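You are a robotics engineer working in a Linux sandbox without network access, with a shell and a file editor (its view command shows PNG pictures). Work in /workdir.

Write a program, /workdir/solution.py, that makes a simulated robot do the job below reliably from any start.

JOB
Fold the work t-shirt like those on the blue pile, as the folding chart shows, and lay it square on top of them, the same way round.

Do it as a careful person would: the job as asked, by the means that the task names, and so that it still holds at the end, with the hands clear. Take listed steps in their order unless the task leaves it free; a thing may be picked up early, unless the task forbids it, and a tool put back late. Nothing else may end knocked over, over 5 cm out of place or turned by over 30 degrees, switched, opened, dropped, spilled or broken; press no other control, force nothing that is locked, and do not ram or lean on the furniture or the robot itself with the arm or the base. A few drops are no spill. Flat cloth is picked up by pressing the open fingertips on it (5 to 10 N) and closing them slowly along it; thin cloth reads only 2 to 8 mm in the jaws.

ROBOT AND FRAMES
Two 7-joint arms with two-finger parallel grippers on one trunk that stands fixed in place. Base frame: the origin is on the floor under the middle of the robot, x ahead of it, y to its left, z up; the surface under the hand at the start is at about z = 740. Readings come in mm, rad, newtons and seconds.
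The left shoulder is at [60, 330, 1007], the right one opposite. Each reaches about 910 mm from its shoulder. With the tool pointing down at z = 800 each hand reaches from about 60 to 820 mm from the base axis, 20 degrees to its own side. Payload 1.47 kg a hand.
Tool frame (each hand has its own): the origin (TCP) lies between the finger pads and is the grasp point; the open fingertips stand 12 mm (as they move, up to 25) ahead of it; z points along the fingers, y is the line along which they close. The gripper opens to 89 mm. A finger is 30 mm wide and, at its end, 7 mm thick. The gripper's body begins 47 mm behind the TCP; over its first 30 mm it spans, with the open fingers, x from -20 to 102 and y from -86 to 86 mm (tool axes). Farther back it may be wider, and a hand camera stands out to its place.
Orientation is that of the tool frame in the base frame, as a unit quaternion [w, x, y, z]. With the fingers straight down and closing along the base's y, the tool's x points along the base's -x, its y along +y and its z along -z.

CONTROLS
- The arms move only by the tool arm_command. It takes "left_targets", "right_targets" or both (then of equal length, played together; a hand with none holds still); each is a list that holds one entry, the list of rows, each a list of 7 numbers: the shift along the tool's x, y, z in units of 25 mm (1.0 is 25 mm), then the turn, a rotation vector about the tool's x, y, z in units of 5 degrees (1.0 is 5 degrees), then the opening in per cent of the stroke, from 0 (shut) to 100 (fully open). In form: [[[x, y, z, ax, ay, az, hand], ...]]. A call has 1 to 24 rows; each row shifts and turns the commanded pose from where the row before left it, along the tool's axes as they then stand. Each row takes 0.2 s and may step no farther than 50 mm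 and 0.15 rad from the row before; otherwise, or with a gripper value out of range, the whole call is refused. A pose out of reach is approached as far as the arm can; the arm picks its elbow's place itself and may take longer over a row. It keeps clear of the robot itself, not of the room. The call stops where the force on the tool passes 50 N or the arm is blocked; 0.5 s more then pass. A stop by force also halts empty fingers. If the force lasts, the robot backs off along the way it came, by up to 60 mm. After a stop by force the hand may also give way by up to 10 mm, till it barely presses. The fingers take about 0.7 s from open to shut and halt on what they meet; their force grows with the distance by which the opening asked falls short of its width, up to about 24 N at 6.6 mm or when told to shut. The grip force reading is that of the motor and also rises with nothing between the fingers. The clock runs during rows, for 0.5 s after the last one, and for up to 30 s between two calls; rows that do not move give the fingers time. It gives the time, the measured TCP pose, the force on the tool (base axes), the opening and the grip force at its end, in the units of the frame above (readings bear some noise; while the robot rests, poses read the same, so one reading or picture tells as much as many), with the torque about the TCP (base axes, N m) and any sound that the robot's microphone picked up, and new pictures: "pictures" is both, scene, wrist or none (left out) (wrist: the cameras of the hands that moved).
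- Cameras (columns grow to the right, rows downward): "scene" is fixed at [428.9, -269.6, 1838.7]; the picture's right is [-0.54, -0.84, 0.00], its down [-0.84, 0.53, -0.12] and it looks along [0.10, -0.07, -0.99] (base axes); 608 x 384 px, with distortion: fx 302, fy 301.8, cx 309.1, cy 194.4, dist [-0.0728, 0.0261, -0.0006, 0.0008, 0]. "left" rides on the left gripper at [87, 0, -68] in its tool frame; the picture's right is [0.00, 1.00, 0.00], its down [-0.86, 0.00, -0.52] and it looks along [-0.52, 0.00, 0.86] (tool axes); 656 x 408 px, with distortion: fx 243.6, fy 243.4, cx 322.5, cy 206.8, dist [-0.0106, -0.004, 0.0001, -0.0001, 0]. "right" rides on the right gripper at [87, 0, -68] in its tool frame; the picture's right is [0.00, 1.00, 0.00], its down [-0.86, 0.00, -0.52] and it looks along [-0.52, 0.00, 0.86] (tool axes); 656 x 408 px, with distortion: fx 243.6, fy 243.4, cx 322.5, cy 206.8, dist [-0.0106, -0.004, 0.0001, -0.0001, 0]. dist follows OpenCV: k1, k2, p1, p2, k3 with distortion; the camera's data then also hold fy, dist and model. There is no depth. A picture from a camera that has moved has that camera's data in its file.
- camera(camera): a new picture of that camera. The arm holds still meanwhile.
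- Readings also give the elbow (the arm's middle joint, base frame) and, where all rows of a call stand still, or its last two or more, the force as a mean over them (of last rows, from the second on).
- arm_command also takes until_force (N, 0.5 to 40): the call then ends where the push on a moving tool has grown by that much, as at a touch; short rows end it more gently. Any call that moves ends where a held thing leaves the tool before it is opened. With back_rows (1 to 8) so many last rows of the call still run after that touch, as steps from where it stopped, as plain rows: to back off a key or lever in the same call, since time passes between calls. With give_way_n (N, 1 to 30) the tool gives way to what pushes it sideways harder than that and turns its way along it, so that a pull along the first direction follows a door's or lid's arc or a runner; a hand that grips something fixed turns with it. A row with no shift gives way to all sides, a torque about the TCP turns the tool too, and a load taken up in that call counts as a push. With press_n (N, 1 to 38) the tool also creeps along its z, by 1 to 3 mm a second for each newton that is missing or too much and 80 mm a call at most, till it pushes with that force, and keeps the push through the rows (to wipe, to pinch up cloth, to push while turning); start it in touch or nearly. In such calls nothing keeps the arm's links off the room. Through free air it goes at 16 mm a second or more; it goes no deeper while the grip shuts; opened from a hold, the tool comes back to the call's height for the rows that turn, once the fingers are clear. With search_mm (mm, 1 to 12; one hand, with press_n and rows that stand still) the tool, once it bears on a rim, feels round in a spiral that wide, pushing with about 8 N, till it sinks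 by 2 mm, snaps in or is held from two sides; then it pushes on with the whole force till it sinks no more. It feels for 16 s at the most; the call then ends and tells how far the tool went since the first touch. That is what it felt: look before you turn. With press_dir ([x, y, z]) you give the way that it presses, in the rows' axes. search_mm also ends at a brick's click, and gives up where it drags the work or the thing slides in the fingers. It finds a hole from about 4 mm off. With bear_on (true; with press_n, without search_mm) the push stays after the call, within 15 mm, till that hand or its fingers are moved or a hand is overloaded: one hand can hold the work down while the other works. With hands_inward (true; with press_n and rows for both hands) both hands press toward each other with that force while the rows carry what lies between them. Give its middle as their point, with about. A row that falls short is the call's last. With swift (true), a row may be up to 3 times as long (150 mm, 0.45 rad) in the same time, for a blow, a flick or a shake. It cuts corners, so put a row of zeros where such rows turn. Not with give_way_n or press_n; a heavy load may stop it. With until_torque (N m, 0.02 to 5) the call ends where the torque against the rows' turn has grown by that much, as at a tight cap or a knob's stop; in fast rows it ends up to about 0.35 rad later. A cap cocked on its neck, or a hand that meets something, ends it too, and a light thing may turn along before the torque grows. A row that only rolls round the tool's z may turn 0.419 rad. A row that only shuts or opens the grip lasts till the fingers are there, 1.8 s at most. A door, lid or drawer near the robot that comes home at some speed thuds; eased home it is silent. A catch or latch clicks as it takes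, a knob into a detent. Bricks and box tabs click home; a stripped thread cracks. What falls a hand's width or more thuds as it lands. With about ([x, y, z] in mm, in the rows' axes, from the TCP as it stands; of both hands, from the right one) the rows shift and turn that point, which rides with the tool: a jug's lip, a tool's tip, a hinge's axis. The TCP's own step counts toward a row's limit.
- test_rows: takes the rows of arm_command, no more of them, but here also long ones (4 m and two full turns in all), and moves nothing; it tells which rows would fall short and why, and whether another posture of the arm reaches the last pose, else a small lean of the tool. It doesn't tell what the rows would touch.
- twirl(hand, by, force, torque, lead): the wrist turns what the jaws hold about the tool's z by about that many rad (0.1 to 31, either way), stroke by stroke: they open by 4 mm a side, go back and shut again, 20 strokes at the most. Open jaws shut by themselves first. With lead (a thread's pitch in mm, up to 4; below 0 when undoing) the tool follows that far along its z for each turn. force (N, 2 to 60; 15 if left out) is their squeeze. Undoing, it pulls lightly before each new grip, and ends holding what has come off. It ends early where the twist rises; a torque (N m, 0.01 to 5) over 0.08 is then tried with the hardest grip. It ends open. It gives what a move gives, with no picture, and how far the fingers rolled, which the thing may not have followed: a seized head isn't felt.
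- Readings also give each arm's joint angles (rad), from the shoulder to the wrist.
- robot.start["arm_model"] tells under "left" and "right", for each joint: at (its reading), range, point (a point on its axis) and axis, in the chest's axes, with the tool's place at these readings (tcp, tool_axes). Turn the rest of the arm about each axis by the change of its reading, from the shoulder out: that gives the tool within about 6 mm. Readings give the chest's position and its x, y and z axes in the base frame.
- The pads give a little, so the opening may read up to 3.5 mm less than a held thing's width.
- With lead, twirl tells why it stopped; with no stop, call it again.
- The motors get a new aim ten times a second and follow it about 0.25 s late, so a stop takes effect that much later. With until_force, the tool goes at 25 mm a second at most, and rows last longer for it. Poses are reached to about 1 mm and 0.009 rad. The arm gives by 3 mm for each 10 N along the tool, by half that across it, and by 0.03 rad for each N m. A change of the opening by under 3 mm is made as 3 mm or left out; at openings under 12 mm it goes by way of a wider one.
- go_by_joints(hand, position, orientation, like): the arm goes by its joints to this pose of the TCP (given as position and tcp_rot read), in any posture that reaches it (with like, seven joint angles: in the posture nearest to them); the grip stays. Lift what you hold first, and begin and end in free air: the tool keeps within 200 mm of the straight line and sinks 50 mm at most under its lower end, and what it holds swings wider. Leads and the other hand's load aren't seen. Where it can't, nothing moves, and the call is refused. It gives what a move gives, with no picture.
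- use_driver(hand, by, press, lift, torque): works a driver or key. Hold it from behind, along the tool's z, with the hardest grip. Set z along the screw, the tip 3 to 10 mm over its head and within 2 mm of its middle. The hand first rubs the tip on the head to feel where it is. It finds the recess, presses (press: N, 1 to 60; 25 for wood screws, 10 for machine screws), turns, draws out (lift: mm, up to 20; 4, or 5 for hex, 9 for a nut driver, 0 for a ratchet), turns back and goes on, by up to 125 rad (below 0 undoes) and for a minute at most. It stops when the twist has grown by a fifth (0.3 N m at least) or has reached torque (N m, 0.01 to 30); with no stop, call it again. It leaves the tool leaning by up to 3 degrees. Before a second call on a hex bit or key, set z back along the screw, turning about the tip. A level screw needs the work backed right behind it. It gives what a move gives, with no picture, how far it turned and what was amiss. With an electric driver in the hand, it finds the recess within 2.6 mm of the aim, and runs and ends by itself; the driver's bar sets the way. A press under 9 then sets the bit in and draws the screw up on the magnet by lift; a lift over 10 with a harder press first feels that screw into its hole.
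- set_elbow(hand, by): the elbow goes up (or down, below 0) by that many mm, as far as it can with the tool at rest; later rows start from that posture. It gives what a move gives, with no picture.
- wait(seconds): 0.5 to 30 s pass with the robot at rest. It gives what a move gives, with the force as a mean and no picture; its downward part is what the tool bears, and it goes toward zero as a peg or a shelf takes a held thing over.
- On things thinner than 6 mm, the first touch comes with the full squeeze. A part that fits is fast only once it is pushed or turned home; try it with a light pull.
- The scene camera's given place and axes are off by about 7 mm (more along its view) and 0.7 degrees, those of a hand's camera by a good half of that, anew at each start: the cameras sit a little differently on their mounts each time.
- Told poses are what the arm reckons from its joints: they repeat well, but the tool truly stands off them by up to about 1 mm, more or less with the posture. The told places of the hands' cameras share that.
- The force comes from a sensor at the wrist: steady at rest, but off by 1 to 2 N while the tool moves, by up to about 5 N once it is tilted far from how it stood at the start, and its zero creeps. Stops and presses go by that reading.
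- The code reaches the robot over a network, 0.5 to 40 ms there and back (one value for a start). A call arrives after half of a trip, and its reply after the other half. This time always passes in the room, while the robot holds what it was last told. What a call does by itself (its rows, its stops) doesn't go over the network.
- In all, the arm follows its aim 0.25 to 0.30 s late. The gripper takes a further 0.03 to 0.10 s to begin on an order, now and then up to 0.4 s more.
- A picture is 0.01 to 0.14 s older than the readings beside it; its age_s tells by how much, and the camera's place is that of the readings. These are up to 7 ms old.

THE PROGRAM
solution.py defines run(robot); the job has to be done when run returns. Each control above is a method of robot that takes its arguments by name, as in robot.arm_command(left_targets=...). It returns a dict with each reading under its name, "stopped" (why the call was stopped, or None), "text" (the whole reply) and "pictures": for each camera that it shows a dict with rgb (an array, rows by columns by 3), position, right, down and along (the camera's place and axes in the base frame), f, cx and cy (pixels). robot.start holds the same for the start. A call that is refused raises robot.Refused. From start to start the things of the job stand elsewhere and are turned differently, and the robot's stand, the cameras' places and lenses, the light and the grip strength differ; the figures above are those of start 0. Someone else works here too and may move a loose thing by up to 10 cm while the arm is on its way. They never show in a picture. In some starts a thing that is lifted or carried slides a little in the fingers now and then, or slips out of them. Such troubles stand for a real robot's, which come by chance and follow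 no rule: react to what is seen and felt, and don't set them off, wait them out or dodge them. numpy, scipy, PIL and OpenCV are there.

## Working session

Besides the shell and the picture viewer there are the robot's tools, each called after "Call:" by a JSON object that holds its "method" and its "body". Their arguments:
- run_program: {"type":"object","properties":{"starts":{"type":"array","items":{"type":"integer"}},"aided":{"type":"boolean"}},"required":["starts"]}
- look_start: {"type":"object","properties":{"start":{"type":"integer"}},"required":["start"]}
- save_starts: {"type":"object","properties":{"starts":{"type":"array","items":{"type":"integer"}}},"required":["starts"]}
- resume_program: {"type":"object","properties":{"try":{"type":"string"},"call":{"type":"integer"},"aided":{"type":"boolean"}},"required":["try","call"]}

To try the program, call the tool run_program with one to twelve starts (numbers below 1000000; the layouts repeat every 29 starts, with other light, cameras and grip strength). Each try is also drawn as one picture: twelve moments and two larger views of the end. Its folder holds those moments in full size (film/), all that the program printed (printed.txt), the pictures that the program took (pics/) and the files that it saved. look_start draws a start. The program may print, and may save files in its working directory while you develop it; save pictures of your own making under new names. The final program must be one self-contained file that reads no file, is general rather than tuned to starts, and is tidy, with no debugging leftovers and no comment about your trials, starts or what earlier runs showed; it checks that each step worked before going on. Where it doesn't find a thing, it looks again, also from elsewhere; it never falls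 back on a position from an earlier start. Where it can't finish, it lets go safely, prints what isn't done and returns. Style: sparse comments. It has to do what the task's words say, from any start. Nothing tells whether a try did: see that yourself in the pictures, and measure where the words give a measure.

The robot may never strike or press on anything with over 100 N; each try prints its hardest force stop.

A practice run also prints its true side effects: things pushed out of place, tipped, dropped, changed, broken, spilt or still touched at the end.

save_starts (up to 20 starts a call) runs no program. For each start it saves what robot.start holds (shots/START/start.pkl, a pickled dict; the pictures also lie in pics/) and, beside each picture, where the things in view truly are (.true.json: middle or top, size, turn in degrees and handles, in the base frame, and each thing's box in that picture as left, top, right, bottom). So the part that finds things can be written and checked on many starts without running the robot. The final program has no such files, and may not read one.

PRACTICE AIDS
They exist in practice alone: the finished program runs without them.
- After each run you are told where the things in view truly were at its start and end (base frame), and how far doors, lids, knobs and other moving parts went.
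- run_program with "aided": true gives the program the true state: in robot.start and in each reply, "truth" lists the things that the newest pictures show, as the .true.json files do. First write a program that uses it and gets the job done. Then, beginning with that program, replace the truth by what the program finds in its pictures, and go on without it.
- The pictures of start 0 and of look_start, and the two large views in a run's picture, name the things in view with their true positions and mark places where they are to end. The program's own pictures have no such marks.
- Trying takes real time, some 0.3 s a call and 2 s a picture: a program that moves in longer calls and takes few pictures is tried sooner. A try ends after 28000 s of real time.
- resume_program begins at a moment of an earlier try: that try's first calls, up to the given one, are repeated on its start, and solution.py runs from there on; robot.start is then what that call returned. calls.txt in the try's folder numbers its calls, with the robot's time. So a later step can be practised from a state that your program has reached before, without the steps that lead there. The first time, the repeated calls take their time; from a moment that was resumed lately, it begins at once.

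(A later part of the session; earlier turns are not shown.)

```bash
cd /workdir/dev; cat p2_eyes.py p3_find.py
```

```text
# ---------------------------------------------------------------- cameras

CAMERA_PLACE = np.array([86.5, 0.0, -68.4])
CAMERA_AXES = np.array([[0, 1, 0], [-0.8561, 0, -0.5168], [-0.5168, 0, 0.8561]])
CELL = 2.0
ORIGIN = np.array([100.0, -1000.0])
GRID = ORIGIN + CELL * np.stack(np.mgrid[:476, :876], -1).astype(np.float32)


def pixels(picture, points):
    """Pixel places of points given in a camera's axes."""
    depth = np.maximum(points[..., 2:], 1.0)
    xy = np.clip(points[..., :2] / depth, -2.0, 2.0)
    r2 = (xy * xy).sum(-1, keepdims=True)
    k1, k2 = picture["dist"][:2]
    return xy * (1 + k1 * r2 + k2 * r2 * r2) * [picture["f"], picture["fy"]] + [picture["cx"], picture["cy"]]


def probe(image, uv):
    return ndimage.map_coordinates(image, [uv[..., 1], uv[..., 0]], order=1, mode="nearest")


def in_camera(points, mount):
    """Tool-frame points in the axes of a hand camera that is off its mount by (shift, turn)."""
    return (points - CAMERA_PLACE - mount[:3]) @ CAMERA_AXES.T @ Rotation.from_rotvec(mount[3:]).as_matrix()


def find_mount(picture):
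    """How a hand camera sits on its mount, from the outline of the open fingers in its picture."""
    edges = [((12, 45.1, 11.9), (-12, 45.1, 11.9), 10), ((-15.6, 45.1, 8), (-15.6, 45.1, -15), 10),
             ((14.2, 48.1, 11.9), (14.2, 51.1, 11.9), 5), ((15, 52.2, 9), (15, 52.2, -2), 7)]
    points = np.concatenate([np.linspace(a, b, n) * [1, s, 1] for s in (1, -1) for a, b, n in edges])
    ways = np.concatenate([np.tile(np.subtract(b, a) * [1, s, 1], (n, 1)) for s in (1, -1) for a, b, n in edges])

    def seen(p, mount=np.zeros(6)):
        return pixels(picture, in_camera(p, mount))

    normal = (seen(points + 0.01 * ways) - seen(points))[:, ::-1] * [1, -1]
    inside = seen(np.sign(points) * [0, 46, 0] + [5, 0, 0])
    normal *= (np.sign(((seen(points) - inside) * normal).sum(1)) / length(normal))[:, None]
    light = picture["rgb"].max(2).astype(np.float32)
    soft, sharp = cv2.GaussianBlur(np.log(light + 8), (0, 0), 1.5), cv2.GaussianBlur(light, (0, 0), 0.7)
    shifts = np.mgrid[-14:14.1:1.4, -14:14.1:1.4, -14:14.1:1.4].reshape(3, -1).T
    uv = seen(points - shifts[:, None])
    contrast = np.clip(probe(soft, uv + 2.5 * normal) - probe(soft, uv - 2.5 * normal), -0.3, 0.6).mean(1)
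    if contrast.max() < 0.4:
        return None
    mount, span = np.r_[shifts[contrast.argmax()], 0, 0, 0], np.arange(-4, 4.01, 0.25)
    for _ in range(2):
        line = seen(points, mount)[:, None] + span[:, None] * normal[:, None]
        rise = probe(sharp, line + normal[:, None]) - probe(sharp, line - normal[:, None])
        weight = np.clip(rise - 0.6 * rise.max(1, keepdims=True), 0, None)[..., None] + 1e-9
        edge = (weight * line).sum(1) / weight.sum(1)
        mount = least_squares(lambda m: np.r_[((seen(points, m) - edge) * normal).sum(1), m[:3] / 8, m[3:] / 0.005],
                              mount, loss="soft_l1", f_scale=0.5).x
    return mount


class View:
    """One picture of a hand camera, with the camera's place corrected for its mount."""

    def __init__(self, picture, mount, gap=OPEN):
        self.picture = picture
        told = np.array([picture["right"], picture["down"], picture["along"]])
        self.place = picture["position"] + mount[:3] @ CAMERA_AXES.T @ told
        self.axes = Rotation.from_rotvec(mount[3:]).as_matrix().T @ told
        self.rgb = picture["rgb"].astype(np.float32)
        self.clear = np.full(self.rgb.shape[:2], 255, np.uint8)
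        for s in (1, -1):
            tip = tip_length(gap) + 2.5
            finger = np.array([(x, s * (gap / 2 + y), z) for x in (-19, 19) for y, z in ((-2, tip), (12, tip), (-2, -40), (40, -40))])
            cv2.fillConvexPoly(self.clear, cv2.convexHull(pixels(picture, in_camera(finger, mount)).astype(np.int32)), 0)
        self.clear[335:] = 0
        self.clear = cv2.erode(self.clear, np.ones((5, 5), np.uint8), borderValue=0)

    def project(self, xy, z):
        points = np.concatenate([xy, np.broadcast_to(z, xy.shape[:-1])[..., None]], -1)
        return pixels(self.picture, (points - self.place) @ self.axes.T)


def cells(xy):
    return (np.asarray(xy) - ORIGIN)[..., ::-1] / CELL


class Plan:
    """A top view of the plane at height z, each place taken from the picture that sees it most squarely."""

    def __init__(self, views, z=TABLE + 4):
        self.views = views
        self.rgb = np.zeros(GRID.shape[:2] + (3,), np.float32)
        self.cloth = np.zeros(GRID.shape[:2], bool)
        best = np.zeros(GRID.shape[:2])
        for view in views:
            uv = view.project(GRID, z).astype(np.float32)
            rgb = cv2.remap(view.rgb, uv, None, cv2.INTER_LINEAR)
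            clear = cv2.remap(view.clear, uv, None, cv2.INTER_NEAREST) > 0
            worth = clear / np.hypot(length(GRID - view.place[:2]), 0.5 * (view.place[2] - z))
            take = worth > best
            self.rgb[take], self.cloth[take], best[take] = rgb[take], is_blue(rgb, clear)[take], worth[take]
        self.seen = best > 0
        self.cloth = ndimage.binary_opening(self.cloth, iterations=1)


def is_blue(rgb, valid):
    red, green, blue = np.moveaxis(cv2.GaussianBlur(rgb, (0, 0), 0.6), -1, 0)
    tint = (blue - red) / (red + green + blue + 20)
    cloth, table = valid & (tint > 0.08) & (blue > 1.12 * green), valid & (tint < -0.01)
    if cloth.sum() < 200 or table.sum() < 200:
        return cloth
    limit = 0.6 * np.median(tint[table]) + 0.4 * np.median(tint[cloth])
    return valid & (tint > max(limit, 0.03)) & (blue > 1.04 * green)


# ---------------------------------------------------------------- finding things

# The flat shirt: across from its middle, and down from the collar's points.
TOP_LINE = np.array([(0, 20), (45, 15), (79, 0), (200, 83), (356, 208)], float)
LAID_LINE = np.array([(0, 22), (45, 16), (78, 0), (110, 20), (140, 32), (200, 54)], float)
HALF_BODY = 236.0
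BODY_LENGTH = 675.0
PILE_LINE = np.array([(0, 13), (40, 10), (67, 0), (85, 16), (130, 29)], float)
HALF_PILE = 140.0
PILE_LENGTH = 362.0
PILE_MIDDLE = 178.0
PILE_TOP = TABLE + 59


class Frame:
    """Garment coordinates: a runs to the left when looking toward the collar, b toward the hem."""

    def __init__(self, origin, angle):
        self.origin, self.angle = np.array(origin, float), angle
        self.up, self.left = unit(angle), unit(angle + 90)

    def at(self, a, b):
        return self.origin + np.multiply.outer(a, self.left) - np.multiply.outer(b, self.up)

    def of(self, xy):
        return np.stack([(xy - self.origin) @ self.left, (self.origin - xy) @ self.up], -1)


def blobs(plan, least=300e2):
    """Cloth regions of at least that area, largest first."""
    labels, count = ndimage.label(plan.cloth)
    masks = [ndimage.binary_fill_holes(labels == k) for k in 1 + np.flatnonzero(
        np.bincount(labels.ravel(), minlength=count + 1)[1:] * CELL ** 2 > least)]
    return sorted(masks, key=np.sum, reverse=True)


def depth_map(mask):
    """Distance into a region from its outline; negative outside."""
    inside, outside = (cv2.distanceTransform(m.astype(np.uint8), cv2.DIST_L2, 5) for m in (mask, ~mask))
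    return CELL * np.where(mask, inside - 0.5, 0.5 - outside)


def outline_along(depth, start, way, span=70.0):
    """Where the region ends, going along a unit direction, within span of start."""
    steps = np.arange(-span, span, 0.5)
    inside = probe(depth, cells(start + steps[:, None] * way)) > 0
    ends = steps[:-1][inside[:-1] & ~inside[1:]]
    if not len(ends):
        raise Trouble("an edge of the shirt is not where it should be")
    return start + way * ends[np.abs(ends).argmin()]


def near_edge(plan):
    """The x of the table's near edge."""
    red = np.where(plan.seen & ~plan.cloth, np.log(plan.rgb[..., 0] + 10), np.nan)
    xs, ys = GRID[2:-2, 0, 0], GRID[0, :, 1]
    rise = np.nan_to_num(red[4:] - red[:-4])[:, (ys > -600) & (ys < 400)].clip(0, 0.4).mean(1)
    return xs[(xs < 420) & (rise > 0.2)].max(initial=xs[0]) - CELL


def shows_print(plan, mask):
    """Whether the light lettering of the shirt's front shows in a region."""
    red = plan.rgb[..., 0][depth_map(mask) > 20]
    return (red > 2.2 * np.median(red) + 10).sum() * CELL ** 2 > 300


def top_line(reach, line=TOP_LINE):
    """Points and outward normals along the shirt's top outline, out to a = +-reach."""
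    a = np.arange(-reach, reach + 1.0, 10.0)
    b = np.interp(np.abs(a), *line.T)
    normal = np.c_[np.gradient(b, a), -np.ones_like(a)]
    return np.c_[a, b], normal / length(normal)[:, None]


def find_shoulders(mask):
    """The frame that puts collar, shoulders and sleeve tops on the region's outline, and the share that fits."""
    depth = depth_map(mask)
    points, normal = top_line(330)

    def fit(frame, width):
        off = [probe(depth, cells(frame.at(*(points + s * normal).T))) + s for s in (-12, 12)]
        return np.exp(-0.5 * (off[0] ** 2 + off[1] ** 2) / width ** 2).mean()

    rim = GRID[::3, ::3][np.abs(depth[::3, ::3]) < 3]
    options = []
    for angle in range(0, 360, 4):
        frame = Frame((0, 0), angle)
        origins = rim - frame.at(*TOP_LINE[2])
        off = [probe(depth, cells(origins[:, None] + frame.at(*(points + s * normal)[::2].T))) + s for s in (-12, 12)]
        score = np.exp(-0.5 * (off[0] ** 2 + off[1] ** 2) / 12 ** 2).mean(1)
        options.append((score.max(), *origins[score.argmax()], angle))
    fits = [minimize(lambda v: -fit(Frame(v[:2], v[2]), 7.0), v[1:], method="Nelder-Mead",
                     options={"initial_simplex": v[1:] + np.r_[np.zeros((1, 3)), np.diag([5, 5, 2])], "xatol": 0.1, "fatol": 1e-3})
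            for v in np.array(sorted(options, reverse=True)[:8])]
    best = min(fits, key=lambda f: f.fun)
    return Frame(best.x[:2], wrap(best.x[2])), -best.fun


def fit_outline(depth, guess, points, normal, width=8.0):
    """The frame near the guess that puts the points on a region's outline, and the share that fits."""
    def fit(v, width):
        frame = Frame(v[:2], v[2])
        off = [probe(depth, cells(frame.at(*(points + s * normal).T))) + s for s in (-6, 6)]
        return -np.exp(-0.25 * (off[0] ** 2 + off[1] ** 2) / width ** 2).mean()

    v = np.r_[guess.origin, guess.angle]
    for w in (3 * width, width):
        best = minimize(fit, v, args=(w,), method="Nelder-Mead",
                        options={"initial_simplex": v + np.r_[np.zeros((1, 3)), np.diag([6, 6, 1.5])], "xatol": 0.05, "fatol": 1e-4})
        v = best.x
    return Frame(v[:2], v[2]), -best.fun


def side(a, first, last, last_a=None):
    """Points and outward normals along one side of a garment."""
    b = np.arange(first, last + 1.0, 20.0)
    return np.c_[np.linspace(a, last_a or a, len(b)), b], np.c_[0 * b + np.sign(a), 0 * b]


def joined(*parts):
    return [np.concatenate(p) for p in zip(*parts)]


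def across(b, reach):
    """Points and outward normals along a garment's lower end."""
    a = np.arange(-reach, reach + 1.0, 20.0)
    return np.c_[a, 0 * a + b], np.c_[0 * a, 0 * a + 1]


def find_pile(plan, like=None):
    """The share that fits, frame and points of the topmost shirt on the pile (turned about like that, if given)."""
    outline = joined(top_line(125, PILE_LINE), side(HALF_PILE, 50, 340), side(-HALF_PILE, 50, 340),
                     across(PILE_LENGTH, 120))
    fits = [(0.0, None, None)]
    for mask in blobs(plan, 700e2):
        middle, _, angle = cv2.minAreaRect(GRID[mask].astype(np.float32))
        depth = depth_map(mask)
        for turn in angle + np.arange(0, 360, 90):
            if like is None or abs(wrap(turn - like)) < 45:
                frame, share = fit_outline(depth, Frame(middle + unit(turn) * PILE_MIDDLE, wrap(turn)), *outline, 5.0)
                fits.append((share, frame, GRID[mask]))
    return max(fits, key=lambda f: f[0])
```

```bash
cd /workdir/dev; cat p4_hands.py
```

```text
# ---------------------------------------------------------------- handling cloth

class Pinch:
    """A pinch at an edge: the inner finger pins the cloth, the outer one slides up to it along the table.

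    Far from the shoulder the jaws are skewed so that the tool can lean for reach with both fingers down.
    """

    def __init__(self, hand, edge, inward, camera, gap=45.0, deep=35.0, rise=2.0, scoop=3.0, cant=0.0):
        self.hand, self.edge, self.outward = hand, edge, -inward
        self.spot, self.rise, self.level = edge + deep * inward, rise, TABLE - 2.5
        skew, tilt = np.mgrid[-60:61:5, -32:33:2].reshape(2, -1)
        ways, asides = unit(heading(inward) + skew), tilt[:, None] * unit(heading(inward) + skew + 90)
        gaps = np.minimum(gap / np.cos(np.radians(skew)), max(gap, 70.0))
        first = [pose(self.spot - w * g / 2, TABLE, 0, g, a + w * math.degrees(rise / g))
                 for w, g, a in zip(ways, gaps, asides)]
        last = [pose(self.spot, TABLE, 0, 0, a + w * scoop) for w, a in zip(ways, asides)]
        lacking = np.maximum(reach(hand, first)[1], 0) + np.maximum(reach(hand, last)[1], 0)
        best = (np.hypot(skew / 2.5, tilt - cant) + 20 * lacking).argmin()
        self.inward, self.aside, self.gap, self.skew = ways[best], asides[best], gaps[best], skew[best]
        # Sliding outward under load close to the shoulder would wedge the arm.
        radial = self.spot - SHOULDER[hand][:2]
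        self.wedges = length(radial) < 470 and radial @ self.inward > 0.5 * length(radial)
        self.give, self.ease, self.scoop = (0.3, 1.0, 0.0) if self.wedges else (0.0, 0.0, scoop)
        self.grip = self.spot - self.give * self.gap * self.inward
        self.yaw = jaw_yaw(hand, heading(inward), camera) + self.skew

    def pose(self, share=1.0, wiggle=0.0):
        """The pose with a share of the first gap left."""
        gap = share * self.gap
        lean = min(math.atan(self.rise / (gap + 7)), max(math.atan(self.rise / (self.gap + 7)), math.radians(self.scoop)))
        middle = self.spot - self.inward * (gap / 2 + (1 - share) * self.give * self.gap)
        leaning = pose(middle, 0, self.yaw + wiggle, gap, math.degrees(max(lean, -0.1)) * self.inward + self.aside)
        return standing(self.hand, leaning, self.level + (1 - share) * self.ease)

    def balance(self, push, torque):
        """Corrects height and lean from what the wrist feels; tells whether both fingers bore well."""
        inner = 0.5 + (torque[0] * self.inward[1] - torque[1] * self.inward[0]) / max(push, 2.0) / (self.gap + 7)
        change = 0.0 if push < 2 else 1.4 if inner > 0.8 else -0.9 if inner < 0.1 else 0.0
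        self.rise += change
        self.level = max(self.level + np.clip(0.3 * (push - PRESS), -2.5, 6.0) - 0.5 * max(change, 0), TABLE - 6)
        return not change and abs(push - PRESS) < 4


class Worker:
    """Looking and the basic moves with cloth."""

    def __init__(self, robot):
        self.arms = Arms(robot)
        self.mounts = dict.fromkeys(HANDS)
        self.offset = np.zeros(2)
        self.views()

    def views(self):
        pictures = self.arms.reply["pictures"]
        for h in HANDS:
            if h in pictures and self.mounts[h] is None and self.arms.gap(h) > OPEN - 1:
                self.mounts[h] = find_mount(pictures[h])
        return [View(pictures[h], np.zeros(6) if self.mounts[h] is None else self.mounts[h], self.arms.gap(h))
                for h in HANDS if h in pictures]

    def lookout(self, hand, xy):
        return pose(xy + self.offset, 1190, wrap(-90, MID_YAW[hand]), OPEN, (0, 14))

    def look(self, **places):
        """Pictures from the hands, high over their places."""
        arms, goals = self.arms, {h: self.lookout(h, xy) for h, xy in places.items()}
        for h in goals:
            if arms.elbow_swivel(h) > SWIVEL:
                arms.move({h: changed(arms.at[h], z=max(arms.at[h][2], 950))})
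                arms.reposture(h, arms.at[h])
        arms.move({h: changed(arms.at[h], z=max(arms.at[h][2], 900)) for h in goals}, goals, {"rows": 2},
                  pictures="wrist")
        return self.views()

    def pinch(self, *pinches, least=1.8, watch=True):
        """Press the open fingertips on the cloth and close them along it, till each holds at least that much."""
        arms = self.arms

        def above(height):
            return {p.hand: changed(p.pose(), z=p.pose()[2] + height) for p in pinches}

        arms.move(above(80), above(40) | {"rows": 2}, pictures="wrist" if watch else None)
        if any(arms.miss(p.hand) > 8 for p in pinches):
            raise Trouble("a hand cannot reach the cloth")
        if watch:
            depth = depth_map(Plan(self.views()).cloth)
            for p in pinches:
                outline_along(depth, p.edge, p.outward, 22.0)
        free = {p.hand: (arms.force(p.hand)[2], arms.torque(p.hand)) for p in pinches}
        arms.move(above(8), above(0) | {"rows": 2}, skips=0)
        for _ in range(4):
            if all([p.balance(arms.force(p.hand)[2] - free[p.hand][0], arms.torque(p.hand) - free[p.hand][1])
                    for p in pinches]):
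                break
            arms.move(above(0) | {"rows": 2}, skips=0)
        arms.move(*[{p.hand: p.pose(share, 1.5 * (k % 2)) for p in pinches}
                    for k, share in enumerate([1, 0.8, 0.6, 0.4, 0.2, 0, 0, 0])],
                  skips=0, **({"press_n": PRESS} if any(p.wedges for p in pinches) else {}))
        self.check_grip([p.hand for p in pinches], least)

    def check_grip(self, hands, least=0.8):
        for h in hands:
            if self.arms.gap(h) < least:
                raise Trouble(f"the {h} hand holds too little cloth")

    def swing(self, goals, height):
        """Carry what the hands hold over to the goals in an arc."""
        starts = {h: self.arms.at[h] for h in goals}
        legs = []
        for turn in np.linspace(0, math.pi, 7)[1:]:
            share, up = (1 - math.cos(turn)) / 2, [0, 0, height * math.sin(turn), 0, 0, 0, 0]
            legs.append({h: p + share * (goals[h] - p) + up for h, p in starts.items()})
        self.arms.move(*legs, step=25)

    def release(self, hands, way, follow):
        """Open the hands and draw them off along a way, then up."""
        def gone(by, rise):
            return {h: changed(self.arms.at[h], by * way, z=self.arms.at[h][2] + rise, gap=40) for h in hands}

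        self.arms.move(gone(0, 0) | {"rows": 2}, gone(follow, 5) | {"step": 25}, gone(follow + 10, 90))

    def smooth_off(self, way, follow, z):
        """Open both hands ahead of the trailing finger, which then strokes the held end flat."""
        def gone(by, height):
            return {h: changed(self.arms.at[h], (by + 22) * way, z=height, gap=50) for h in HANDS}

        self.arms.move(gone(0, z) | {"rows": 3}, gone(follow, z) | {"step": 22}, gone(follow + 10, z + 90))

    def let_go(self):
        """Set down whatever the hands hold, open them and lift them clear."""
        arms = self.arms
        arms.at = {h: arms.read_pose(h, p[3], p[4]) for h, p in arms.at.items()}
        holding = [h for h in HANDS if arms.at[h][4] == 0 and arms.gap(h) > 0.8]
        if holding and all(arms.at[h][2] > TABLE + 40 for h in holding):
            with suppress(Trouble):
                arms.move({h: changed(arms.at[h], z=TABLE + 25) for h in holding}, until_force=8)
        for h, away in (("right", -70), ("left", 70)):
            p = changed(arms.at[h], z=arms.at[h][2] + 4, gap=max(arms.at[h][4], 45))
            with suppress(Trouble):
                arms.move({h: p, "rows": 3}, {h: changed(p, z=max(p[2], PILE_TOP + 70))},
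                          {h: changed(p, (0, away), z=max(p[2], 950))})
                arms.reposture(h, arms.at[h])
```

```bash
cd /workdir/dev; cat p5_job.py
```

```text
# ---------------------------------------------------------------- the job

FOLD = 138.0
HEM_FOLD = 119.0
PAUSE = 14
HEM_TO = 135.0
GRIP = (70.0, 50.0, 34.0)
DRAG_IN = 60.0
SPREAD = 4.0
STROKE = 17.0
LAST = 2.0
SNAG = 2.2
HEM_ASIDE = 6.0
SHOULDER_FOLD = 133.0
LOOK_OFFSETS = ((0, 0), (50, -40), (-40, -60))
FAR, NEAR = -1, 1


class Folder(Worker):
    """Each step looks first: it returns True if its work is done, else it does it and is called again."""

    def __init__(self, robot):
        super().__init__(robot)
        self.shirt = self.pile = self.home = self.plan = self.pile_plan = self.near = None
        self.round = 0

    def achieve(self, step, *args):
        """Repeats a step till it is done; after trouble the hands let go and look from elsewhere."""
        offsets = list(LOOK_OFFSETS)
        for self.round in range(6):
            self.offset = np.array(offsets[0], float)
            try:
                if step(*args):
                    return
            except Trouble as trouble:
                offsets.pop(0)
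                if not offsets:
                    raise
                print(f"Trying again: {trouble}.")
                self.let_go()
            self.plan = None
        raise Trouble("repeating the step does not help")

    def look_at_shirt(self, top):
        if self.plan is None:
            F = self.shirt
            self.plan = Plan(self.look(left=np.minimum(F.at(0, top), (np.inf, 340)), right=F.at(0, top + 360)))
        axis = cells(self.shirt.at(0, np.arange(100, 300, 10)))
        return next((m for m in blobs(self.plan) if probe(m.astype(float), axis).mean() > 0.5), None)

    def survey(self, top=200):
        """The shirt's region and its depth map."""
        mask = self.look_at_shirt(top)
        if mask is None:
            raise Trouble("the shirt is not where it was laid")
        return mask, depth_map(mask)

    def refit(self, depth, *parts):
        """Moves the shirt's frame to where parts of its outline fit, if they do; gives the share that fits."""
        frame, share = fit_outline(depth, self.shirt, *joined(*parts))
        if share > 0.35:
            self.shirt = frame
        return share

    def side_at(self, depth, s, b):
        """The a of the shirt's outline on one side."""
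        F = self.shirt
        return F.of(outline_along(depth, F.at(s * FOLD, b), s * F.left, 150))[0]

    def end_at(self, depth, a, b, way):
        """The b of the shirt's outline near a place, toward the collar (way 1) or the hem (-1)."""
        F = self.shirt
        return F.of(outline_along(depth, F.at(a, b), way * F.up, 120))[1]

    def centre(self, depth, last):
        """Sets the shirt's frame between its folded sides, which have to be straight down to b = last."""
        F, bs = self.shirt, np.linspace(70, last, 12)
        near, far = (np.array([self.side_at(depth, s, b) for b in bs]) for s in (NEAR, FAR))
        if np.percentile(np.abs(near - far - FOLD - HEM_FOLD), 80) > 55:
            raise Trouble("the sides are not folded straight")
        slope, a = least_squares(lambda v: v[0] * bs + v[1] - (near + far) / 2, [0, 0], loss="soft_l1", f_scale=3).x
        self.shirt = F = Frame(F.at(a, 0), F.angle - math.degrees(slope))
        top = np.median([self.end_at(depth, a, 20, 1) - np.interp(abs(a), *LAID_LINE.T) for a in range(-100, 101, 10)])
        self.shirt = Frame(F.at(0, top), F.angle)
        return self.shirt

    def find_things(self):
        """Looks over the whole table; gives the shirt's region."""
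        arms, first = self.arms, {"right": (480, -560), "left": (520, 420)}
        arms.move({h: changed(arms.at[h], z=1150) for h in HANDS})
        for h, xy in first.items():
            arms.reposture(h, self.lookout(h, xy))
        views = self.look(**first) + self.look(left=(560, 150), right=(560, -210))
        plan = Plan(views)
        self.near = near_edge(plan)
        share, self.pile, _ = find_pile(Plan(views, PILE_TOP - 20))
        if share < 0.55:
            raise Trouble("the pile is not to be seen")
        for mask in blobs(plan):
            if probe(mask.astype(float), cells([self.pile.at(0, PILE_MIDDLE)]))[0] < 0.5:
                return mask
        raise Trouble("the shirt is not to be seen")

    def lies_spread(self):
        mask = self.look_at_shirt(200)
        if mask is None:
            return False
        if shows_print(self.plan, mask):
            raise Trouble("the shirt lies face up")
        # Where the table's edge is far from the robot, the near side hangs over it.
        sides = [side(s * HALF_BODY, 340, 620) for s in ((FAR, NEAR) if self.near < 260 else (FAR,))]
        return self.refit(depth_map(mask), across(BODY_LENGTH, 120), *sides) > 0.55

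    def spread(self):
        """Takes the shirt by the shoulders and lays it out face down, with the collar to the left."""
        if self.shirt is not None and self.lies_spread():
            return True
        mask = self.find_things()
        F, share = find_shoulders(mask)
        if share < 0.45:
            raise Trouble("the shirt's shoulders are not to be seen")
        flip, depth, pinches = 1 if self.shirt is None else -1, depth_map(mask), []
        for h, s in (("left", flip), ("right", -flip)):
            out = unit(F.angle + s * 14)
            edge = outline_along(depth, F.at(s * 235, np.interp(235, *TOP_LINE.T)), out)
            pinches.append(Pinch(h, edge, -out, F.angle + flip * 90, deep=37))
        self.arms.move({p.hand: changed(p.pose(), z=950) for p in pinches})
        self.pinch(*pinches)
        self.lay(*pinches)

    def lay(self, left, right):
        half, bearing = length(left.spot - right.spot) / 2, heading(left.spot - right.spot)

        def both(middle, angle, z, slack=1, twist=0, splay=0):
            return {p.hand: pose(middle + s * (half - slack) * unit(angle), z, angle + s * (180 + twist) + p.skew, 0,
                                 s * splay * unit(angle)) for p, s in ((left, 1), (right, -1))}

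        x, hang, turning = 490 if self.near < 225 else 505, BODY_LENGTH - 96, abs(bearing) > 40
        top = TABLE + hang + 40
        first = SHOULDER["left"][1] - math.sqrt(825 ** 2 - (x + half - SHOULDER["left"][0]) ** 2)
        last = first + hang + 5
        self.arms.move(both((left.spot + right.spot) / 2, bearing, 830, slack=4), both((520, 50), 90 * turning, 1130),
                       both((500, 30), 60 * turning, top - 20), both((x, -40), 30 * turning, top + 10, twist=10),
                       both((x, first + 40), 0, top + 10, twist=10), both((x, first), 0, top, twist=10) | {"step": 15},
                       {"rows": 6})
        self.shirt = Frame((x, last + 96), 90)
        self.arms.move(both((x, first + 45), 0, top - 50, twist=10), both((x, last - 200), 0, 935, twist=10, splay=30),
                       both((x, last), 0, TABLE + 16, slack=0, twist=10, splay=30), step=40)
        self.release(HANDS, unit(90), 20)

    def open_shoulders(self):
        """Brushes the shoulders flat where they have fallen back over the shirt."""
        (_, depth), F = self.survey(), self.shirt
        top = np.interp(128, *LAID_LINE.T)
        lacks = {a: self.end_at(depth, a, 70, 1) - top for a in (FAR * 128, NEAR * 128)}
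        fallen = {a: lack for a, lack in lacks.items() if lack > max(20, 10 * self.round)}
        if not fallen:
            if self.refit(depth, top_line(190, LAID_LINE), side(-HALF_BODY, 340, 620)) < 0.35:
                raise Trouble("the shirt does not lie flat")
            return True
        self.arms.reposture("right", pose(F.at(0, 450), 950, -180, 30, 12 * F.up))
        for a, lack in fallen.items():
            self.sweep(a, top, lack)

    def sweep(self, a, top, lack):
        """The right hand holds the shirt down while the shut left one slides under the fallen part and on."""
        F, arms = self.shirt, self.arms
        first, low = top + 2 * lack + 20, TABLE + 6.5 - 0.5 * min(self.round, 2)
        hold = standing("right", pose(F.at(0.8 * a, 450), 0, -180, 30, 12 * F.up), TABLE - 1)
        off, high = {"right": changed(hold, z=800)}, low + 0.14 * lack

        def brush(b, z, lean, gap=0):
            return {"left": pose(F.at(a, b), z, 180, gap, lean * F.up)}

        arms.move({"left": changed(arms.at["left"], gap=0)}, brush(first + 5, 800, 10) | off,
                  brush(first + 5, 770, 10) | {"right": changed(hold, z=hold[2] + 8)},
                  brush(first, low + 1, 10) | {"right": hold, "rows": 2})
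        # A finger that snags in a crease would drag the shirt along, so the stroke ends at a light pull.
        arms.move(brush(top + 1.6 * lack, low, 10), brush(top + 0.9 * lack, high, 5), brush(top - 25, high - 2, -10),
                  step=25, skips=0, until_force=SNAG)
        b = F.of(arms.at["left"][:2])[1] + (8 if arms.reply["stopped"] else -15)
        arms.move(brush(b, 785, 0, 20), brush(b, 815, 0, 20) | off, step=25)

    def fold_side(self, s):
        """Folds one side in by shoulder and hem; the far side also draws the shirt fully onto the table."""
        (_, depth), F = self.survey(), self.shirt
        if all(s * self.side_at(depth, s, b) < FOLD + 45 for b in (400, 500, 600)):
            if s == FAR:
                self.refit(depth, top_line(130, LAID_LINE), side(-(FOLD + HEM_FOLD) / 2, 360, 620, -HEM_FOLD))
            return True
        out, G = s * F.left, F
        lines = SHOULDER_FOLD, HEM_FOLD - 3 if s == FAR else self.side_at(depth, FAR, 610) + 2 * HEM_FOLD - 3
        # Where creases have drawn the hem's corner in, it is pulled out to its place.
        short = np.clip(BODY_LENGTH - 30 - self.end_at(depth, s * 170, BODY_LENGTH - 30, -1), 0, 60)
        width = s * self.side_at(depth, s, 610 - short)
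        slack = np.array([s * np.clip(HALF_BODY - 10 - width, 0, 40), short])
        pinches = [Pinch("left", F.at(s * 240, 125), -out, 90, gap=40, rise=0),
                   Pinch("right", F.at(s * width, 610 - short), -out, 90)]
        self.pinch(*pinches, watch=False)
        if length(slack) > 8:
            lifted = changed(self.arms.at["right"], z=TABLE + 10)
            self.arms.move({"right": lifted}, {"right": changed(lifted, F.at(*1.3 * slack) - F.origin)}, step=15)
        if s == FAR:
            by = {"left": 565 - F.at(0, 125)[0], "right": max(515, self.near + 265) - F.at(0, 610)[0]}
            at = self.arms.at
            self.arms.move({h: changed(at[h], z=TABLE + 10) for h in HANDS},
                           {h: changed(at[h], (by[h] + 18) * out, z=TABLE + 10) for h in HANDS}, step=20)
            chest, hem = F.at(0, 125) + by["left"] * out, F.at(0, 610) + by["right"] * out
            self.shirt = G = Frame(chest + 125 * unit(heading(chest - hem)), heading(chest - hem))
        goals = {}
        for p, stretch, line in zip(pinches, ((0, -3), slack + (0, 3)), lines):
            a, b = F.of((p.spot + p.grip) / 2) + stretch
            goals[p.hand] = pose(G.at(2 * s * line - a, b), TABLE + 12, p.yaw + G.angle - F.angle, 0)
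        self.swing(goals, 40)
        self.release(HANDS, -out, 35)

    def fold_sleeves(self):
        (mask, _), F = self.survey(), self.shirt
        points, done = F.of(GRID[mask & (GRID[..., 0] > self.near + 25)]), True
        for s in (FAR, NEAR):
            a, b = points[(points[:, 1] < 380) & (s * points[:, 0] > FOLD + 20 + 8 * self.round)].T
            if len(a) < 20:
                continue
            tip, line, done = (s * a).max(), 2 * FOLD - 216, False
            b = b[s * a > tip - 30].mean()
            p = Pinch("left", F.at(s * tip, b), -s * F.left, 90)
            self.pinch(p, least=1.0)
            self.swing({"left": pose(F.at(s * (2 * line - tip + 35), b), TABLE + 15, p.yaw, 0)}, 0.6 * (tip - line - 29))
            self.release(["left"], -s * F.left, 35)
        return done

    def take_end(self, depth, b, inset, least, cant=0.0, **how):
        """Pinches both corners of the end that lies near b; gives the pinches."""
        F, pinches = self.shirt, []
        for h, s, aside in (("right", NEAR, (-80, -120)), ("left", FAR, (0, 0))):
            a = self.side_at(depth, s, b - 40) - s * inset
            pinches.append(Pinch(h, F.at(a, self.end_at(depth, a, b, -1)), F.up, 0, cant=cant * (s == NEAR), **how))
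            self.arms.reposture(h, changed(pinches[-1].pose(), aside, z=880))
        self.pinch(*pinches, least=least)
        return pinches

    def fold_hem(self):
        """Lifts the hem, draws the shirt toward the middle of the table and lays the hem below the collar."""
        (mask, depth), F, arms = self.survey(200 if self.round == 0 else 100), self.shirt, self.arms
        if np.percentile(F.of(GRID[mask])[:, 1], 99) < 500:
            self.centre(depth, 320)
            if not all(abs(self.end_at(depth, a, PILE_LENGTH, -1) - PILE_LENGTH) < 40 for a in (-100, 0, 100)):
                raise Trouble("the folded shirt has not the length of the others")
            return True
        F = self.centre(depth, 620)
        pinches = self.take_end(depth, BODY_LENGTH, 23, 3.0, cant=-8, gap=62, deep=50, rise=5, scoop=10)
        middle, held = np.mean([F.of(p.spot) for p in pinches], 0)

        def both(frame, b, z, shift=0, lean=0):
            return {p.hand: pose(frame.at(F.of(p.spot)[0] + shift, b), z, p.yaw, 0, lean * F.up * (p.hand == "right"))
                    for p in pinches}

        arms.move(both(F, held, 800), both(F, held - 15, 1080, 15, 25), both(F, held - 215, 1000, 15, 25), {"rows": 2},
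                  step=30, pictures="wrist")
        self.check_grip(HANDS)
        cloth = Plan(self.views()).cloth
        a, b = F.of(GRID[cloth]).T
        guess = Frame(F.at(0, np.percentile(b[(np.abs(a) < 100) & (b > 0)], 0.1)), F.angle)
        G, _ = fit_outline(depth_map(cloth), guess, *joined(top_line(130, LAID_LINE), side(FOLD, 70, 200), side(-FOLD, 70, 200)))
        self.shirt = G = Frame(G.at(0, 60) + 60 * F.up, F.angle)
        aside = HEM_ASIDE - middle
        arms.move(both(G, HEM_TO + 140, 935, aside, 25), both(G, HEM_TO + 50, 850, aside, 25),
                  both(G, HEM_TO, TABLE + 28, aside, 12), step=30)
        self.smooth_off(F.up, 60, TABLE + 21)

    def look_at_pile(self, loaded):
        """Finds the pile anew, with or without the folded shirt on it; gives its frame and its points."""
        views, arms, middle = [], self.arms, self.pile.at(0, PILE_MIDDLE)
        if length(arms.at["right"][:2] - middle) > 300:
            arms.reposture("right", self.lookout("right", middle + (0, -55)))
        for aside in (-55, 110, -180):
            views += self.look(right=middle + (0, aside))
            self.pile_plan = Plan(views, PILE_TOP + (10 if loaded else -20))
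            share, frame, points = find_pile(self.pile_plan, self.pile.angle)
            if share > (0.3 if loaded else 0.6):
                self.pile = frame
                return frame, points
        raise Trouble("the pile is not to be seen")

    def slide_pile(self, goal, loaded):
        """Slides the pile sideways by the foot of its lowest shirt."""
        (P, points), arms = self.look_at_pile(loaded), self.arms

        def beyond(frame, s):
            return np.percentile(s * frame.of(points)[:, 0], 99.7) - HALF_PILE

        s = max((1, -1), key=lambda s: beyond(goal, s))
        if beyond(goal, s) < 24 + 4 * self.round:
            if abs(goal.of(P.at(0, 0))[1]) > (40 if loaded else 90) or abs(wrap(P.angle - goal.angle)) > 20:
                raise Trouble("the pile has not come to its place")
            return True

        def pusher(frame, off, z=None):
            p = pose(frame.at(s * (HALF_PILE + 15 + off), PILE_MIDDLE), TABLE, frame.angle - 180 + s * 90, OPEN, -s * 8 * frame.left)
            return {"right": standing("right", p, TABLE + 3) if z is None else changed(p, z=z)}

        clear = max(beyond(P, s), 0) + 28
        arms.move(pusher(P, clear, 1000), pusher(P, clear, PILE_TOP + 45))
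        if arms.move(pusher(P, clear, TABLE + 15), until_force=8)["stopped"]:
            raise Trouble("the hand met something beside the pile")
        arms.move(pusher(P, clear) | {"rows": 2}, pusher(P, 5), pusher(goal, 5), step=22, until_force=20)
        self.pile = Frame(goal.origin + arms.at["right"][:2] - pusher(goal, 5)["right"][:2], goal.angle)
        arms.move(pusher(self.pile, 40, TABLE + 9), pusher(self.pile, 40, 950))

    def fetch_pile(self):
        """Brings the pile to where both hands reach over it."""
        if self.home is None:
            self.home, _ = self.look_at_pile(False)
        x = self.home.at(0, PILE_MIDDLE)[0]
        spot = max(x + np.clip(470 - x, -50, 50), self.near + 200), self.shirt.at(0, PILE_LENGTH)[1] - 250
        return self.slide_pile(Frame(spot + PILE_MIDDLE * self.home.up, self.home.angle), False)

    def turn_over(self):
        """Lifts the shirt by its fold and lays it on the pile, collar first and face up."""
        mask, arms, P = self.look_at_shirt(100), self.arms, self.pile
        if mask is None:
            return True
        depth = depth_map(mask)
        F = self.centre(depth, 320)
        pinches = self.take_end(depth, PILE_LENGTH, GRIP[2], 5.0, gap=GRIP[0], deep=GRIP[1], rise=9, scoop=14)
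        middle, held = np.mean([F.of(p.spot) for p in pinches], 0)
        turn, hang = wrap(P.angle + 180 - F.angle, 90), held + 8

        def both(place, share, z, lean=0):
            G = Frame(place, F.angle + share * turn)
            return {p.hand: pose(G.at((F.of(p.spot)[0] - middle) * (1 + share * SPREAD / 110), (1 - 2 * share) * (F.of(p.spot)[1] - held)), z,
                                 p.yaw + share * turn, 0, lean * G.up * (p.hand == "right")) for p in pinches}

        high, lifted, first = PILE_TOP + hang + 55, F.at(middle, held - 180), P.at(-5, -20 - DRAG_IN)
        last = PILE_MIDDLE + (held - GRIP[1]) / 2 + LAST
        arms.move(both(F.at(middle, held), 0, 800, 5), both(F.at(middle, held - 80), 0.1, 930, 25), both(lifted, 0.25, high, 25), step=30)
        self.check_grip(HANDS, 3.0)
        arms.move(*[both(lifted + t * (first - lifted) - (50 * math.sin(math.pi * t), 0), 0.25 + 0.75 * t, high, max(25 - 60 * t, 0))
                    for t in np.linspace(0.2, 1, 5)], {"rows": PAUSE}, step=30)
        self.check_grip(HANDS, 3.0)
        arms.move(both(first, 1, PILE_TOP + hang), both(P.at(0, last - 90 - DRAG_IN), 1, PILE_TOP + 85), step=25)
        arms.move(both(P.at(0, last - 25), 1, PILE_TOP + 35), both(P.at(0, last), 1, PILE_TOP + 17), step=20)
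        self.smooth_off(-P.up, GRIP[1] + 15, PILE_TOP + STROKE)

    def check_stack(self):
        """Looks whether the shirt lies face up and within the pile's outline."""
        P, points = self.look_at_pile(True)
        sizes = np.ptp(np.percentile(P.of(points), [0.5, 99.5], axis=0), axis=0)
        if max(sizes - (2 * HALF_PILE, PILE_LENGTH)) > 50:
            raise Trouble("the shirt stands out over the pile")
        if not shows_print(self.pile_plan, length(GRID - P.at(0, PILE_MIDDLE)) < HALF_PILE):
            raise Trouble("the shirt's front does not show")
        return True

    def work(self, *steps):
        """Does the steps in their order; where one fails, lets go and tells what is left undone."""
        for k, (_, *step) in enumerate(steps):
            try:
                self.achieve(*step)
            except Exception as trouble:
                print(f"Stopped: {trouble}. Not done: {'; '.join(what for what, *_ in steps[k:])}.")
                with suppress(Exception):
                    self.let_go()
                return False
        return True


def run(robot):
    folder = Folder(robot)
    done = folder.work(("lay the shirt out face down", folder.spread),
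                       ("brush its shoulders flat", folder.open_shoulders),
                       ("fold the far side in", folder.fold_side, FAR),
                       ("fold the near side in", folder.fold_side, NEAR),
                       ("fold the sleeves in", folder.fold_sleeves),
                       ("fold the hem up", folder.fold_hem),
                       ("bring the pile within reach", folder.fetch_pile),
                       ("turn the shirt over onto the pile", folder.turn_over))
    if folder.home is not None:
        done &= folder.work(("slide the pile back to its place", folder.slide_pile, folder.home, done))
    if done and folder.work(("lay the shirt square and face up", folder.check_stack)):
        print("The shirt lies folded on the pile.")
```

```bash
cd /workdir/dev; cat dbg.py var.py; cat off.py | head -80; cat cmp.py fin.py; ls /workdir; ls /workdir/runs 2>/dev/null | tail -30
```

```text
import time, json
T0 = time.time()
def log(*a):
    with open("log.txt", "a") as f:
        print(*a, file=f)

def things(r):
    t = r.get("truth") or []
    return t["things"] if isinstance(t, dict) else t

def note(A, tag, full=False):
    r = A.reply
    t = next((x for x in things(r) if x["name"] == "work t-shirt"), None)
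    log("%-8s t=%.0f real=%d" % (tag, r["time_s"], time.time() - T0), " | ".join("%s w=%.1f miss=%.1f" % (h[0], r[h + "_width"], A.miss(h)) for h in HANDS),
        *([np.array(t["own_corners"], int).tolist(), np.array(t["neck"], int).tolist(), t["top_z"]] if t else []))
    if full and t:
        log("   T", json.dumps({"tag": tag, "shirt": t, "pile": [x for x in things(r) if x["name"].startswith("folded")]}))

PIC = [0]
_send = Arms.send
def send(self, path, pictures, options):
    done = _send(self, path, pictures, options)
    for line in self.reply["text"].split("\n"):
        if not line.startswith(("stops so far", "time_s", "left_", "right_", "chest", "truth", "left joints", "right joints")):
            log("  !", "t=%.1f" % self.reply["time_s"], line[:220])
    if self.reply["stopped"] and "reach" not in self.reply["stopped"] and "as much as" not in self.reply["stopped"]:
        for h in path[0]:
            log("   stop", h, *[np.round(self.reply[h + k], 2).tolist() for k in ("_position", "_wrist_force", "_ft_torque", "_joint angles", "_elbow")], tool_poses(h, path[-1][h])[0].round())
    return done
Arms.send = send

def hook(cls, name, after=None, before=None):
    f = getattr(cls, name)
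    def g(self, *a, **k):
        if before: before(self, *a, **k)
        r = f(self, *a, **k)
        if after: after(self, r, *a, **k)
        return r
    g.__name__ = name
    setattr(cls, name, g)

fr = lambda F: "%s %.1f" % (F.origin.round(), F.angle)
hook(Worker, "check_grip", before=lambda W, *a, **k: note(W.arms, "grip"))
hook(Folder, "achieve", before=lambda W, step, *a: log("--", step.__name__, *[x for x in a if isinstance(x, int)], "t=%.0f" % W.arms.reply["time_s"]))
hook(Worker, "let_go", before=lambda W: log("LET GO", __import__("traceback").format_exc()[-430:]))
hook(Folder, "sweep", before=lambda W, a, top, lack: log("lack", a, round(lack)))
hook(Worker, "look", before=lambda W, **k: log("swivel", {h: round(W.arms.elbow_swivel(h)) for h in k}), after=lambda W, r, **k: log("swivel after", {h: round(W.arms.elbow_swivel(h)) for h in k}))
hook(Folder, "refit", after=lambda W, r, *a: log("refit", fr(W.shirt), round(r, 2)))
def after_centre(W, F, depth, last):
    log("centre", fr(F), [[round(W.side_at(depth, s, b)) for s in (1, -1)] for b in np.linspace(70, last, 5 if last > 400 else 3)],
        [round(W.end_at(depth, a, last + 45, -1)) for a in (-100, 0, 100)])
hook(Folder, "centre", after=after_centre)
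_find_pile = find_pile
def find_pile(*a):
    s, P, pts = _find_pile(*a)
    log("pile", P and (P.at(0, 178).round(), round(P.angle, 1)), round(s, 2))
    return s, P, pts
def after_pile(W, r, loaded):
    P = r[0]
    log("   true", [(np.array(x["centre"], int).tolist(), x["yaw"]) for x in things(W.arms.reply) if x["name"].startswith("folded")], "extent", np.percentile(P.of(r[1])[:, 0], [0.3, 99.7]).round())
    if loaded:
        note(W.arms, "on pile" if not getattr(W, "seen", 0) else "end", True)
        log("   P", json.dumps({"tag": "on pile" if not getattr(W, "seen", 0) else "end", "position": np.array(W.arms.reply["pictures"]["right"]["position"]).tolist()}))
        if not getattr(W, "seen", 0) and PROFILE:
            A, c = W.arms, P.at(0, 178)
            back = A.at["left"]
            both = lambda dx, z: {h: pose(c + (dx, s * 330), z, s * 270, OPEN, (0, -s * 45)) for h, s in (("left", 1), ("right", -1))}
            home = dict(A.at)
            try:
                for dx in (-70, 70):
                    A.move({"right": changed(W.lookout("right", c + (dx, -55)), z=1030)}, {"rows": 2}, pictures="wrist")
                    log("   S", json.dumps(np.array(A.reply["pictures"]["right"]["position"]).tolist()))
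                A.move(both(-30, 1000))
                A.move(both(0, 830), {"rows": 2}, pictures="wrist")
                A.move(both(-30, 1000), home)
            except Trouble:
                W.let_go()
        W.seen = 1
hook(Folder, "look_at_pile", after=after_pile)
def before_pinch(W, *ps, **k):
    log("pinch", [(p.spot.round().tolist(), int(p.skew)) for p in ps])
hook(Worker, "pinch", before=before_pinch)
_fs = Folder.fold_side
def fold_side(W, s):
    depth = W.survey()[1]
    try:
        log("corner", s, round(W.end_at(depth, s * 170, 645, -1)), round(W.side_at(depth, s, 580)))
    except Trouble:
        pass
    return _fs(W, s)
Folder.fold_side = fold_side
PROFILE = True
_run = run
def run(robot):
    v = VARIANTS[round(10 * robot.start["left_position"][0]) % len(VARIANTS)]
    log("variant   ", v)
    globals().update(v)
    try:
        _run(robot)
    except Exception:
        import traceback
        log(traceback.format_exc()[-700:])
        print("FAILED")
VARIANTS = [dict(SNAG=1.6), dict(SNAG=2.2)]
import sys,glob,os,json,pickle,time
import numpy as np,cv2
from tl import loadpic,sheet
for f in ('p0_head.py','p1_arms.py','p2_eyes.py','p3_find.py'):
    if os.path.exists('/workdir/dev/'+f): exec(compile(open('/workdir/dev/'+f).read(),f,'exec'))
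np.set_printoptions(precision=1,suppress=True,linewidth=170)
def dirs(run): return sorted(glob.glob(f'/workdir/runs/{run}' + ('' if '_' in run else '_*')),key=lambda d:int(d.split('start')[-1]))
_m={}
def mounts(d):
    s=int(d.split('start')[-1])
    cache=f'/tmp/mount{s}.pkl'
    if os.path.exists(cache): return pickle.load(open(cache,'rb'))
    m={}
    for h in HANDS:
        for p in sorted(glob.glob(f'{d}/pics/*_{h}.png'))[:4]:
            m[h]=find_mount(loadpic(p))
            if m[h] is not None: break
    pickle.dump(m,open(cache,'wb')); return m
def groups(d): return sorted({os.path.basename(p)[:3] for p in glob.glob(d+'/pics/*.png') if 'scene' not in p})
def views(d,ns):
    m=mounts(d)
    return [View(loadpic(f'{d}/pics/{n}_{h}'),m[h]) for n in ns for h in HANDS if os.path.exists(f'{d}/pics/{n}_{h}.png')]
class Canvas:
    def __init__(s,plan,X=(130,950),Y=(-400,620),res=2.0,edge=False):
        s.X,s.Y,s.res=X,Y,res
        g=np.stack(np.meshgrid(np.arange(X[1],X[0],-res),np.arange(Y[1],Y[0],-res),indexing='ij'),-1)
        uv=cells(g).astype(np.float32)
        rgb=plan.rgb; med=np.median(rgb[plan.cloth].max(1)) if plan.cloth.any() else 100
        s.im=np.ascontiguousarray(np.clip(255*(cv2.remap(rgb,uv,None,cv2.INTER_CUBIC).clip(0)*(150/med)/255)**0.9,0,255).astype(np.uint8)[...,::-1])
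        if edge:
            m=cv2.remap(plan.cloth.astype(np.uint8),uv,None,cv2.INTER_NEAREST)
            cv2.drawContours(s.im,cv2.findContours(m,cv2.RETR_LIST,cv2.CHAIN_APPROX_NONE)[0],-1,(0,255,255),1)
        from tl import drawgrid; drawgrid(s.im,X,Y,res)
    def px(s,p): return (int(round((s.Y[1]-p[1])/s.res)),int(round((s.X[1]-p[0])/s.res)))
    def dot(s,p,c=(0,255,0),r=3): cv2.circle(s.im,s.px(p),r,c,-1)
    def line(s,P,c=(0,255,0),closed=False): cv2.polylines(s.im,[np.array([s.px(p) for p in P])],closed,c,1,cv2.LINE_AA)
from off import *
# cmp.py dir/group ...
ims=[];labs=[]
X=eval(os.environ.get('X','(170,850)'));Y=eval(os.environ.get('Y','(-230,580)'));res=float(os.environ.get('RES',1.8))
for a in sys.argv[1:]:
    d,g=a.split('/'); d='/workdir/runs/'+d
    if g=='-1': g=groups(d)[-1]
    ims.append(Canvas(Plan(views(d,g.split(',')),float(os.environ.get('Z',744))),X,Y,res).im);labs.append(a)
sheet(ims,int(os.environ.get('C',3)),'/workdir/v/a.png',labs)
from off import *
import re
# fin.py RUN [tag]: packet on the pile, with the outline of the pile's top shirt as measured before
tag=sys.argv[2] if len(sys.argv)>2 else 'on pile'
ims=[];labs=[]
for d in dirs(sys.argv[1]):
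    L=open(d+'/log.txt').read().replace('np.float64','').replace('array','').split('\n')
    Ps=[json.loads(l[5:]) for l in L if l.startswith('   P')]
    Ps=[p for p in Ps if p['tag']==tag]
    if not Ps: continue
    pos=np.array(Ps[-1]['position'])
    g=[os.path.basename(p)[:3] for p in sorted(glob.glob(d+'/pics/*_right.json')) if length(np.array(json.load(open(p))['position'])-pos)<0.2][-1]
    k=next(i for i,l in enumerate(L) if l.startswith('-- turn_over'))
    piles=[l for l in L[:k] if l.startswith('pile')]
    v=[float(x) for x in re.findall(r'-?\d+\.?\d*',piles[-1] if tag=='on pile' else piles[1])]
    c=np.array(v[:2]); ang=v[2]
    T=[json.loads(l[5:]) for l in L if l.startswith('   T')]
    t=[x for x in T if x['tag']==tag][-1]
    if tag!='on pile' and t['pile']:
        top=max(t['pile'],key=lambda p:p['centre'][2])
        if top['centre'][2]>785: c=np.array(top['centre'][:2]); ang=top['yaw']+90
    P=Frame(c+178*unit(ang),ang)
    plan=Plan(views(d,[g]),float(os.environ.get('Z',815)))
    res=float(os.environ.get('RES',1.1))
    a,b=np.meshgrid(np.arange(200,-200,-res),np.arange(-50,420,res))
    uv=cells(P.origin+a[...,None]*P.left-b[...,None]*P.up).astype(np.float32)
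    med=np.median(plan.rgb[plan.cloth].max(1))
    im=np.ascontiguousarray(np.clip(255*(cv2.remap(plan.rgb,uv,None,cv2.INTER_CUBIC).clip(0)*(160/med)/255)**0.9,0,255).astype(np.uint8)[...,::-1])
    px=lambda a,b:(int((200-a)/res),int((b+50)/res))
    cv2.rectangle(im,px(143,-8),px(-143,364),(0,255,0),1)
    for p in t['shirt']['corners']: cv2.circle(im,px(*P.of(np.array(p[:2]))),3,(0,0,255),-1)
    for p in t['shirt']['own_corners']: cv2.circle(im,px(*P.of(np.array(p[:2]))),3,(0,255,255),1)
    cv2.circle(im,px(*P.of(np.array(t['shirt']['neck'][:2]))),3,(255,255,255),-1)
    print(os.path.basename(d),L[0][11:],'corners',[P.of(np.array(p[:2])).round().astype(int).tolist()+[int(p[2]-799)] for p in t['shirt']['corners']],'neck',P.of(np.array(t['shirt']['neck'][:2])).round(),'top',t['shirt']['top_z']-799)
    ims.append(im);labs.append(os.path.basename(d)[4:]+' top %d'%(t['shirt']['top_z']-799))
sheet(ims,int(os.environ.get('C',4)),'/workdir/v/a.png',labs)
__pycache__
dev
pics
runs
shots
solution.py
start0
v
041_start1142
042_start1150
043_start1150
044_start1153
044_start1154
044_start1155
044_start1156
044_start1157
044_start1158
044_start1159
044_start1160
044_start1161
044_start1162
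044_start1163
044_start1164
045_start1153
046_start1153
047_start1153
048_start1165
048_start1166
048_start1167
048_start1168
048_start1169
048_start1170
048_start1171
048_start1172
048_start1173
048_start1174
048_start1175
048_start1176
```

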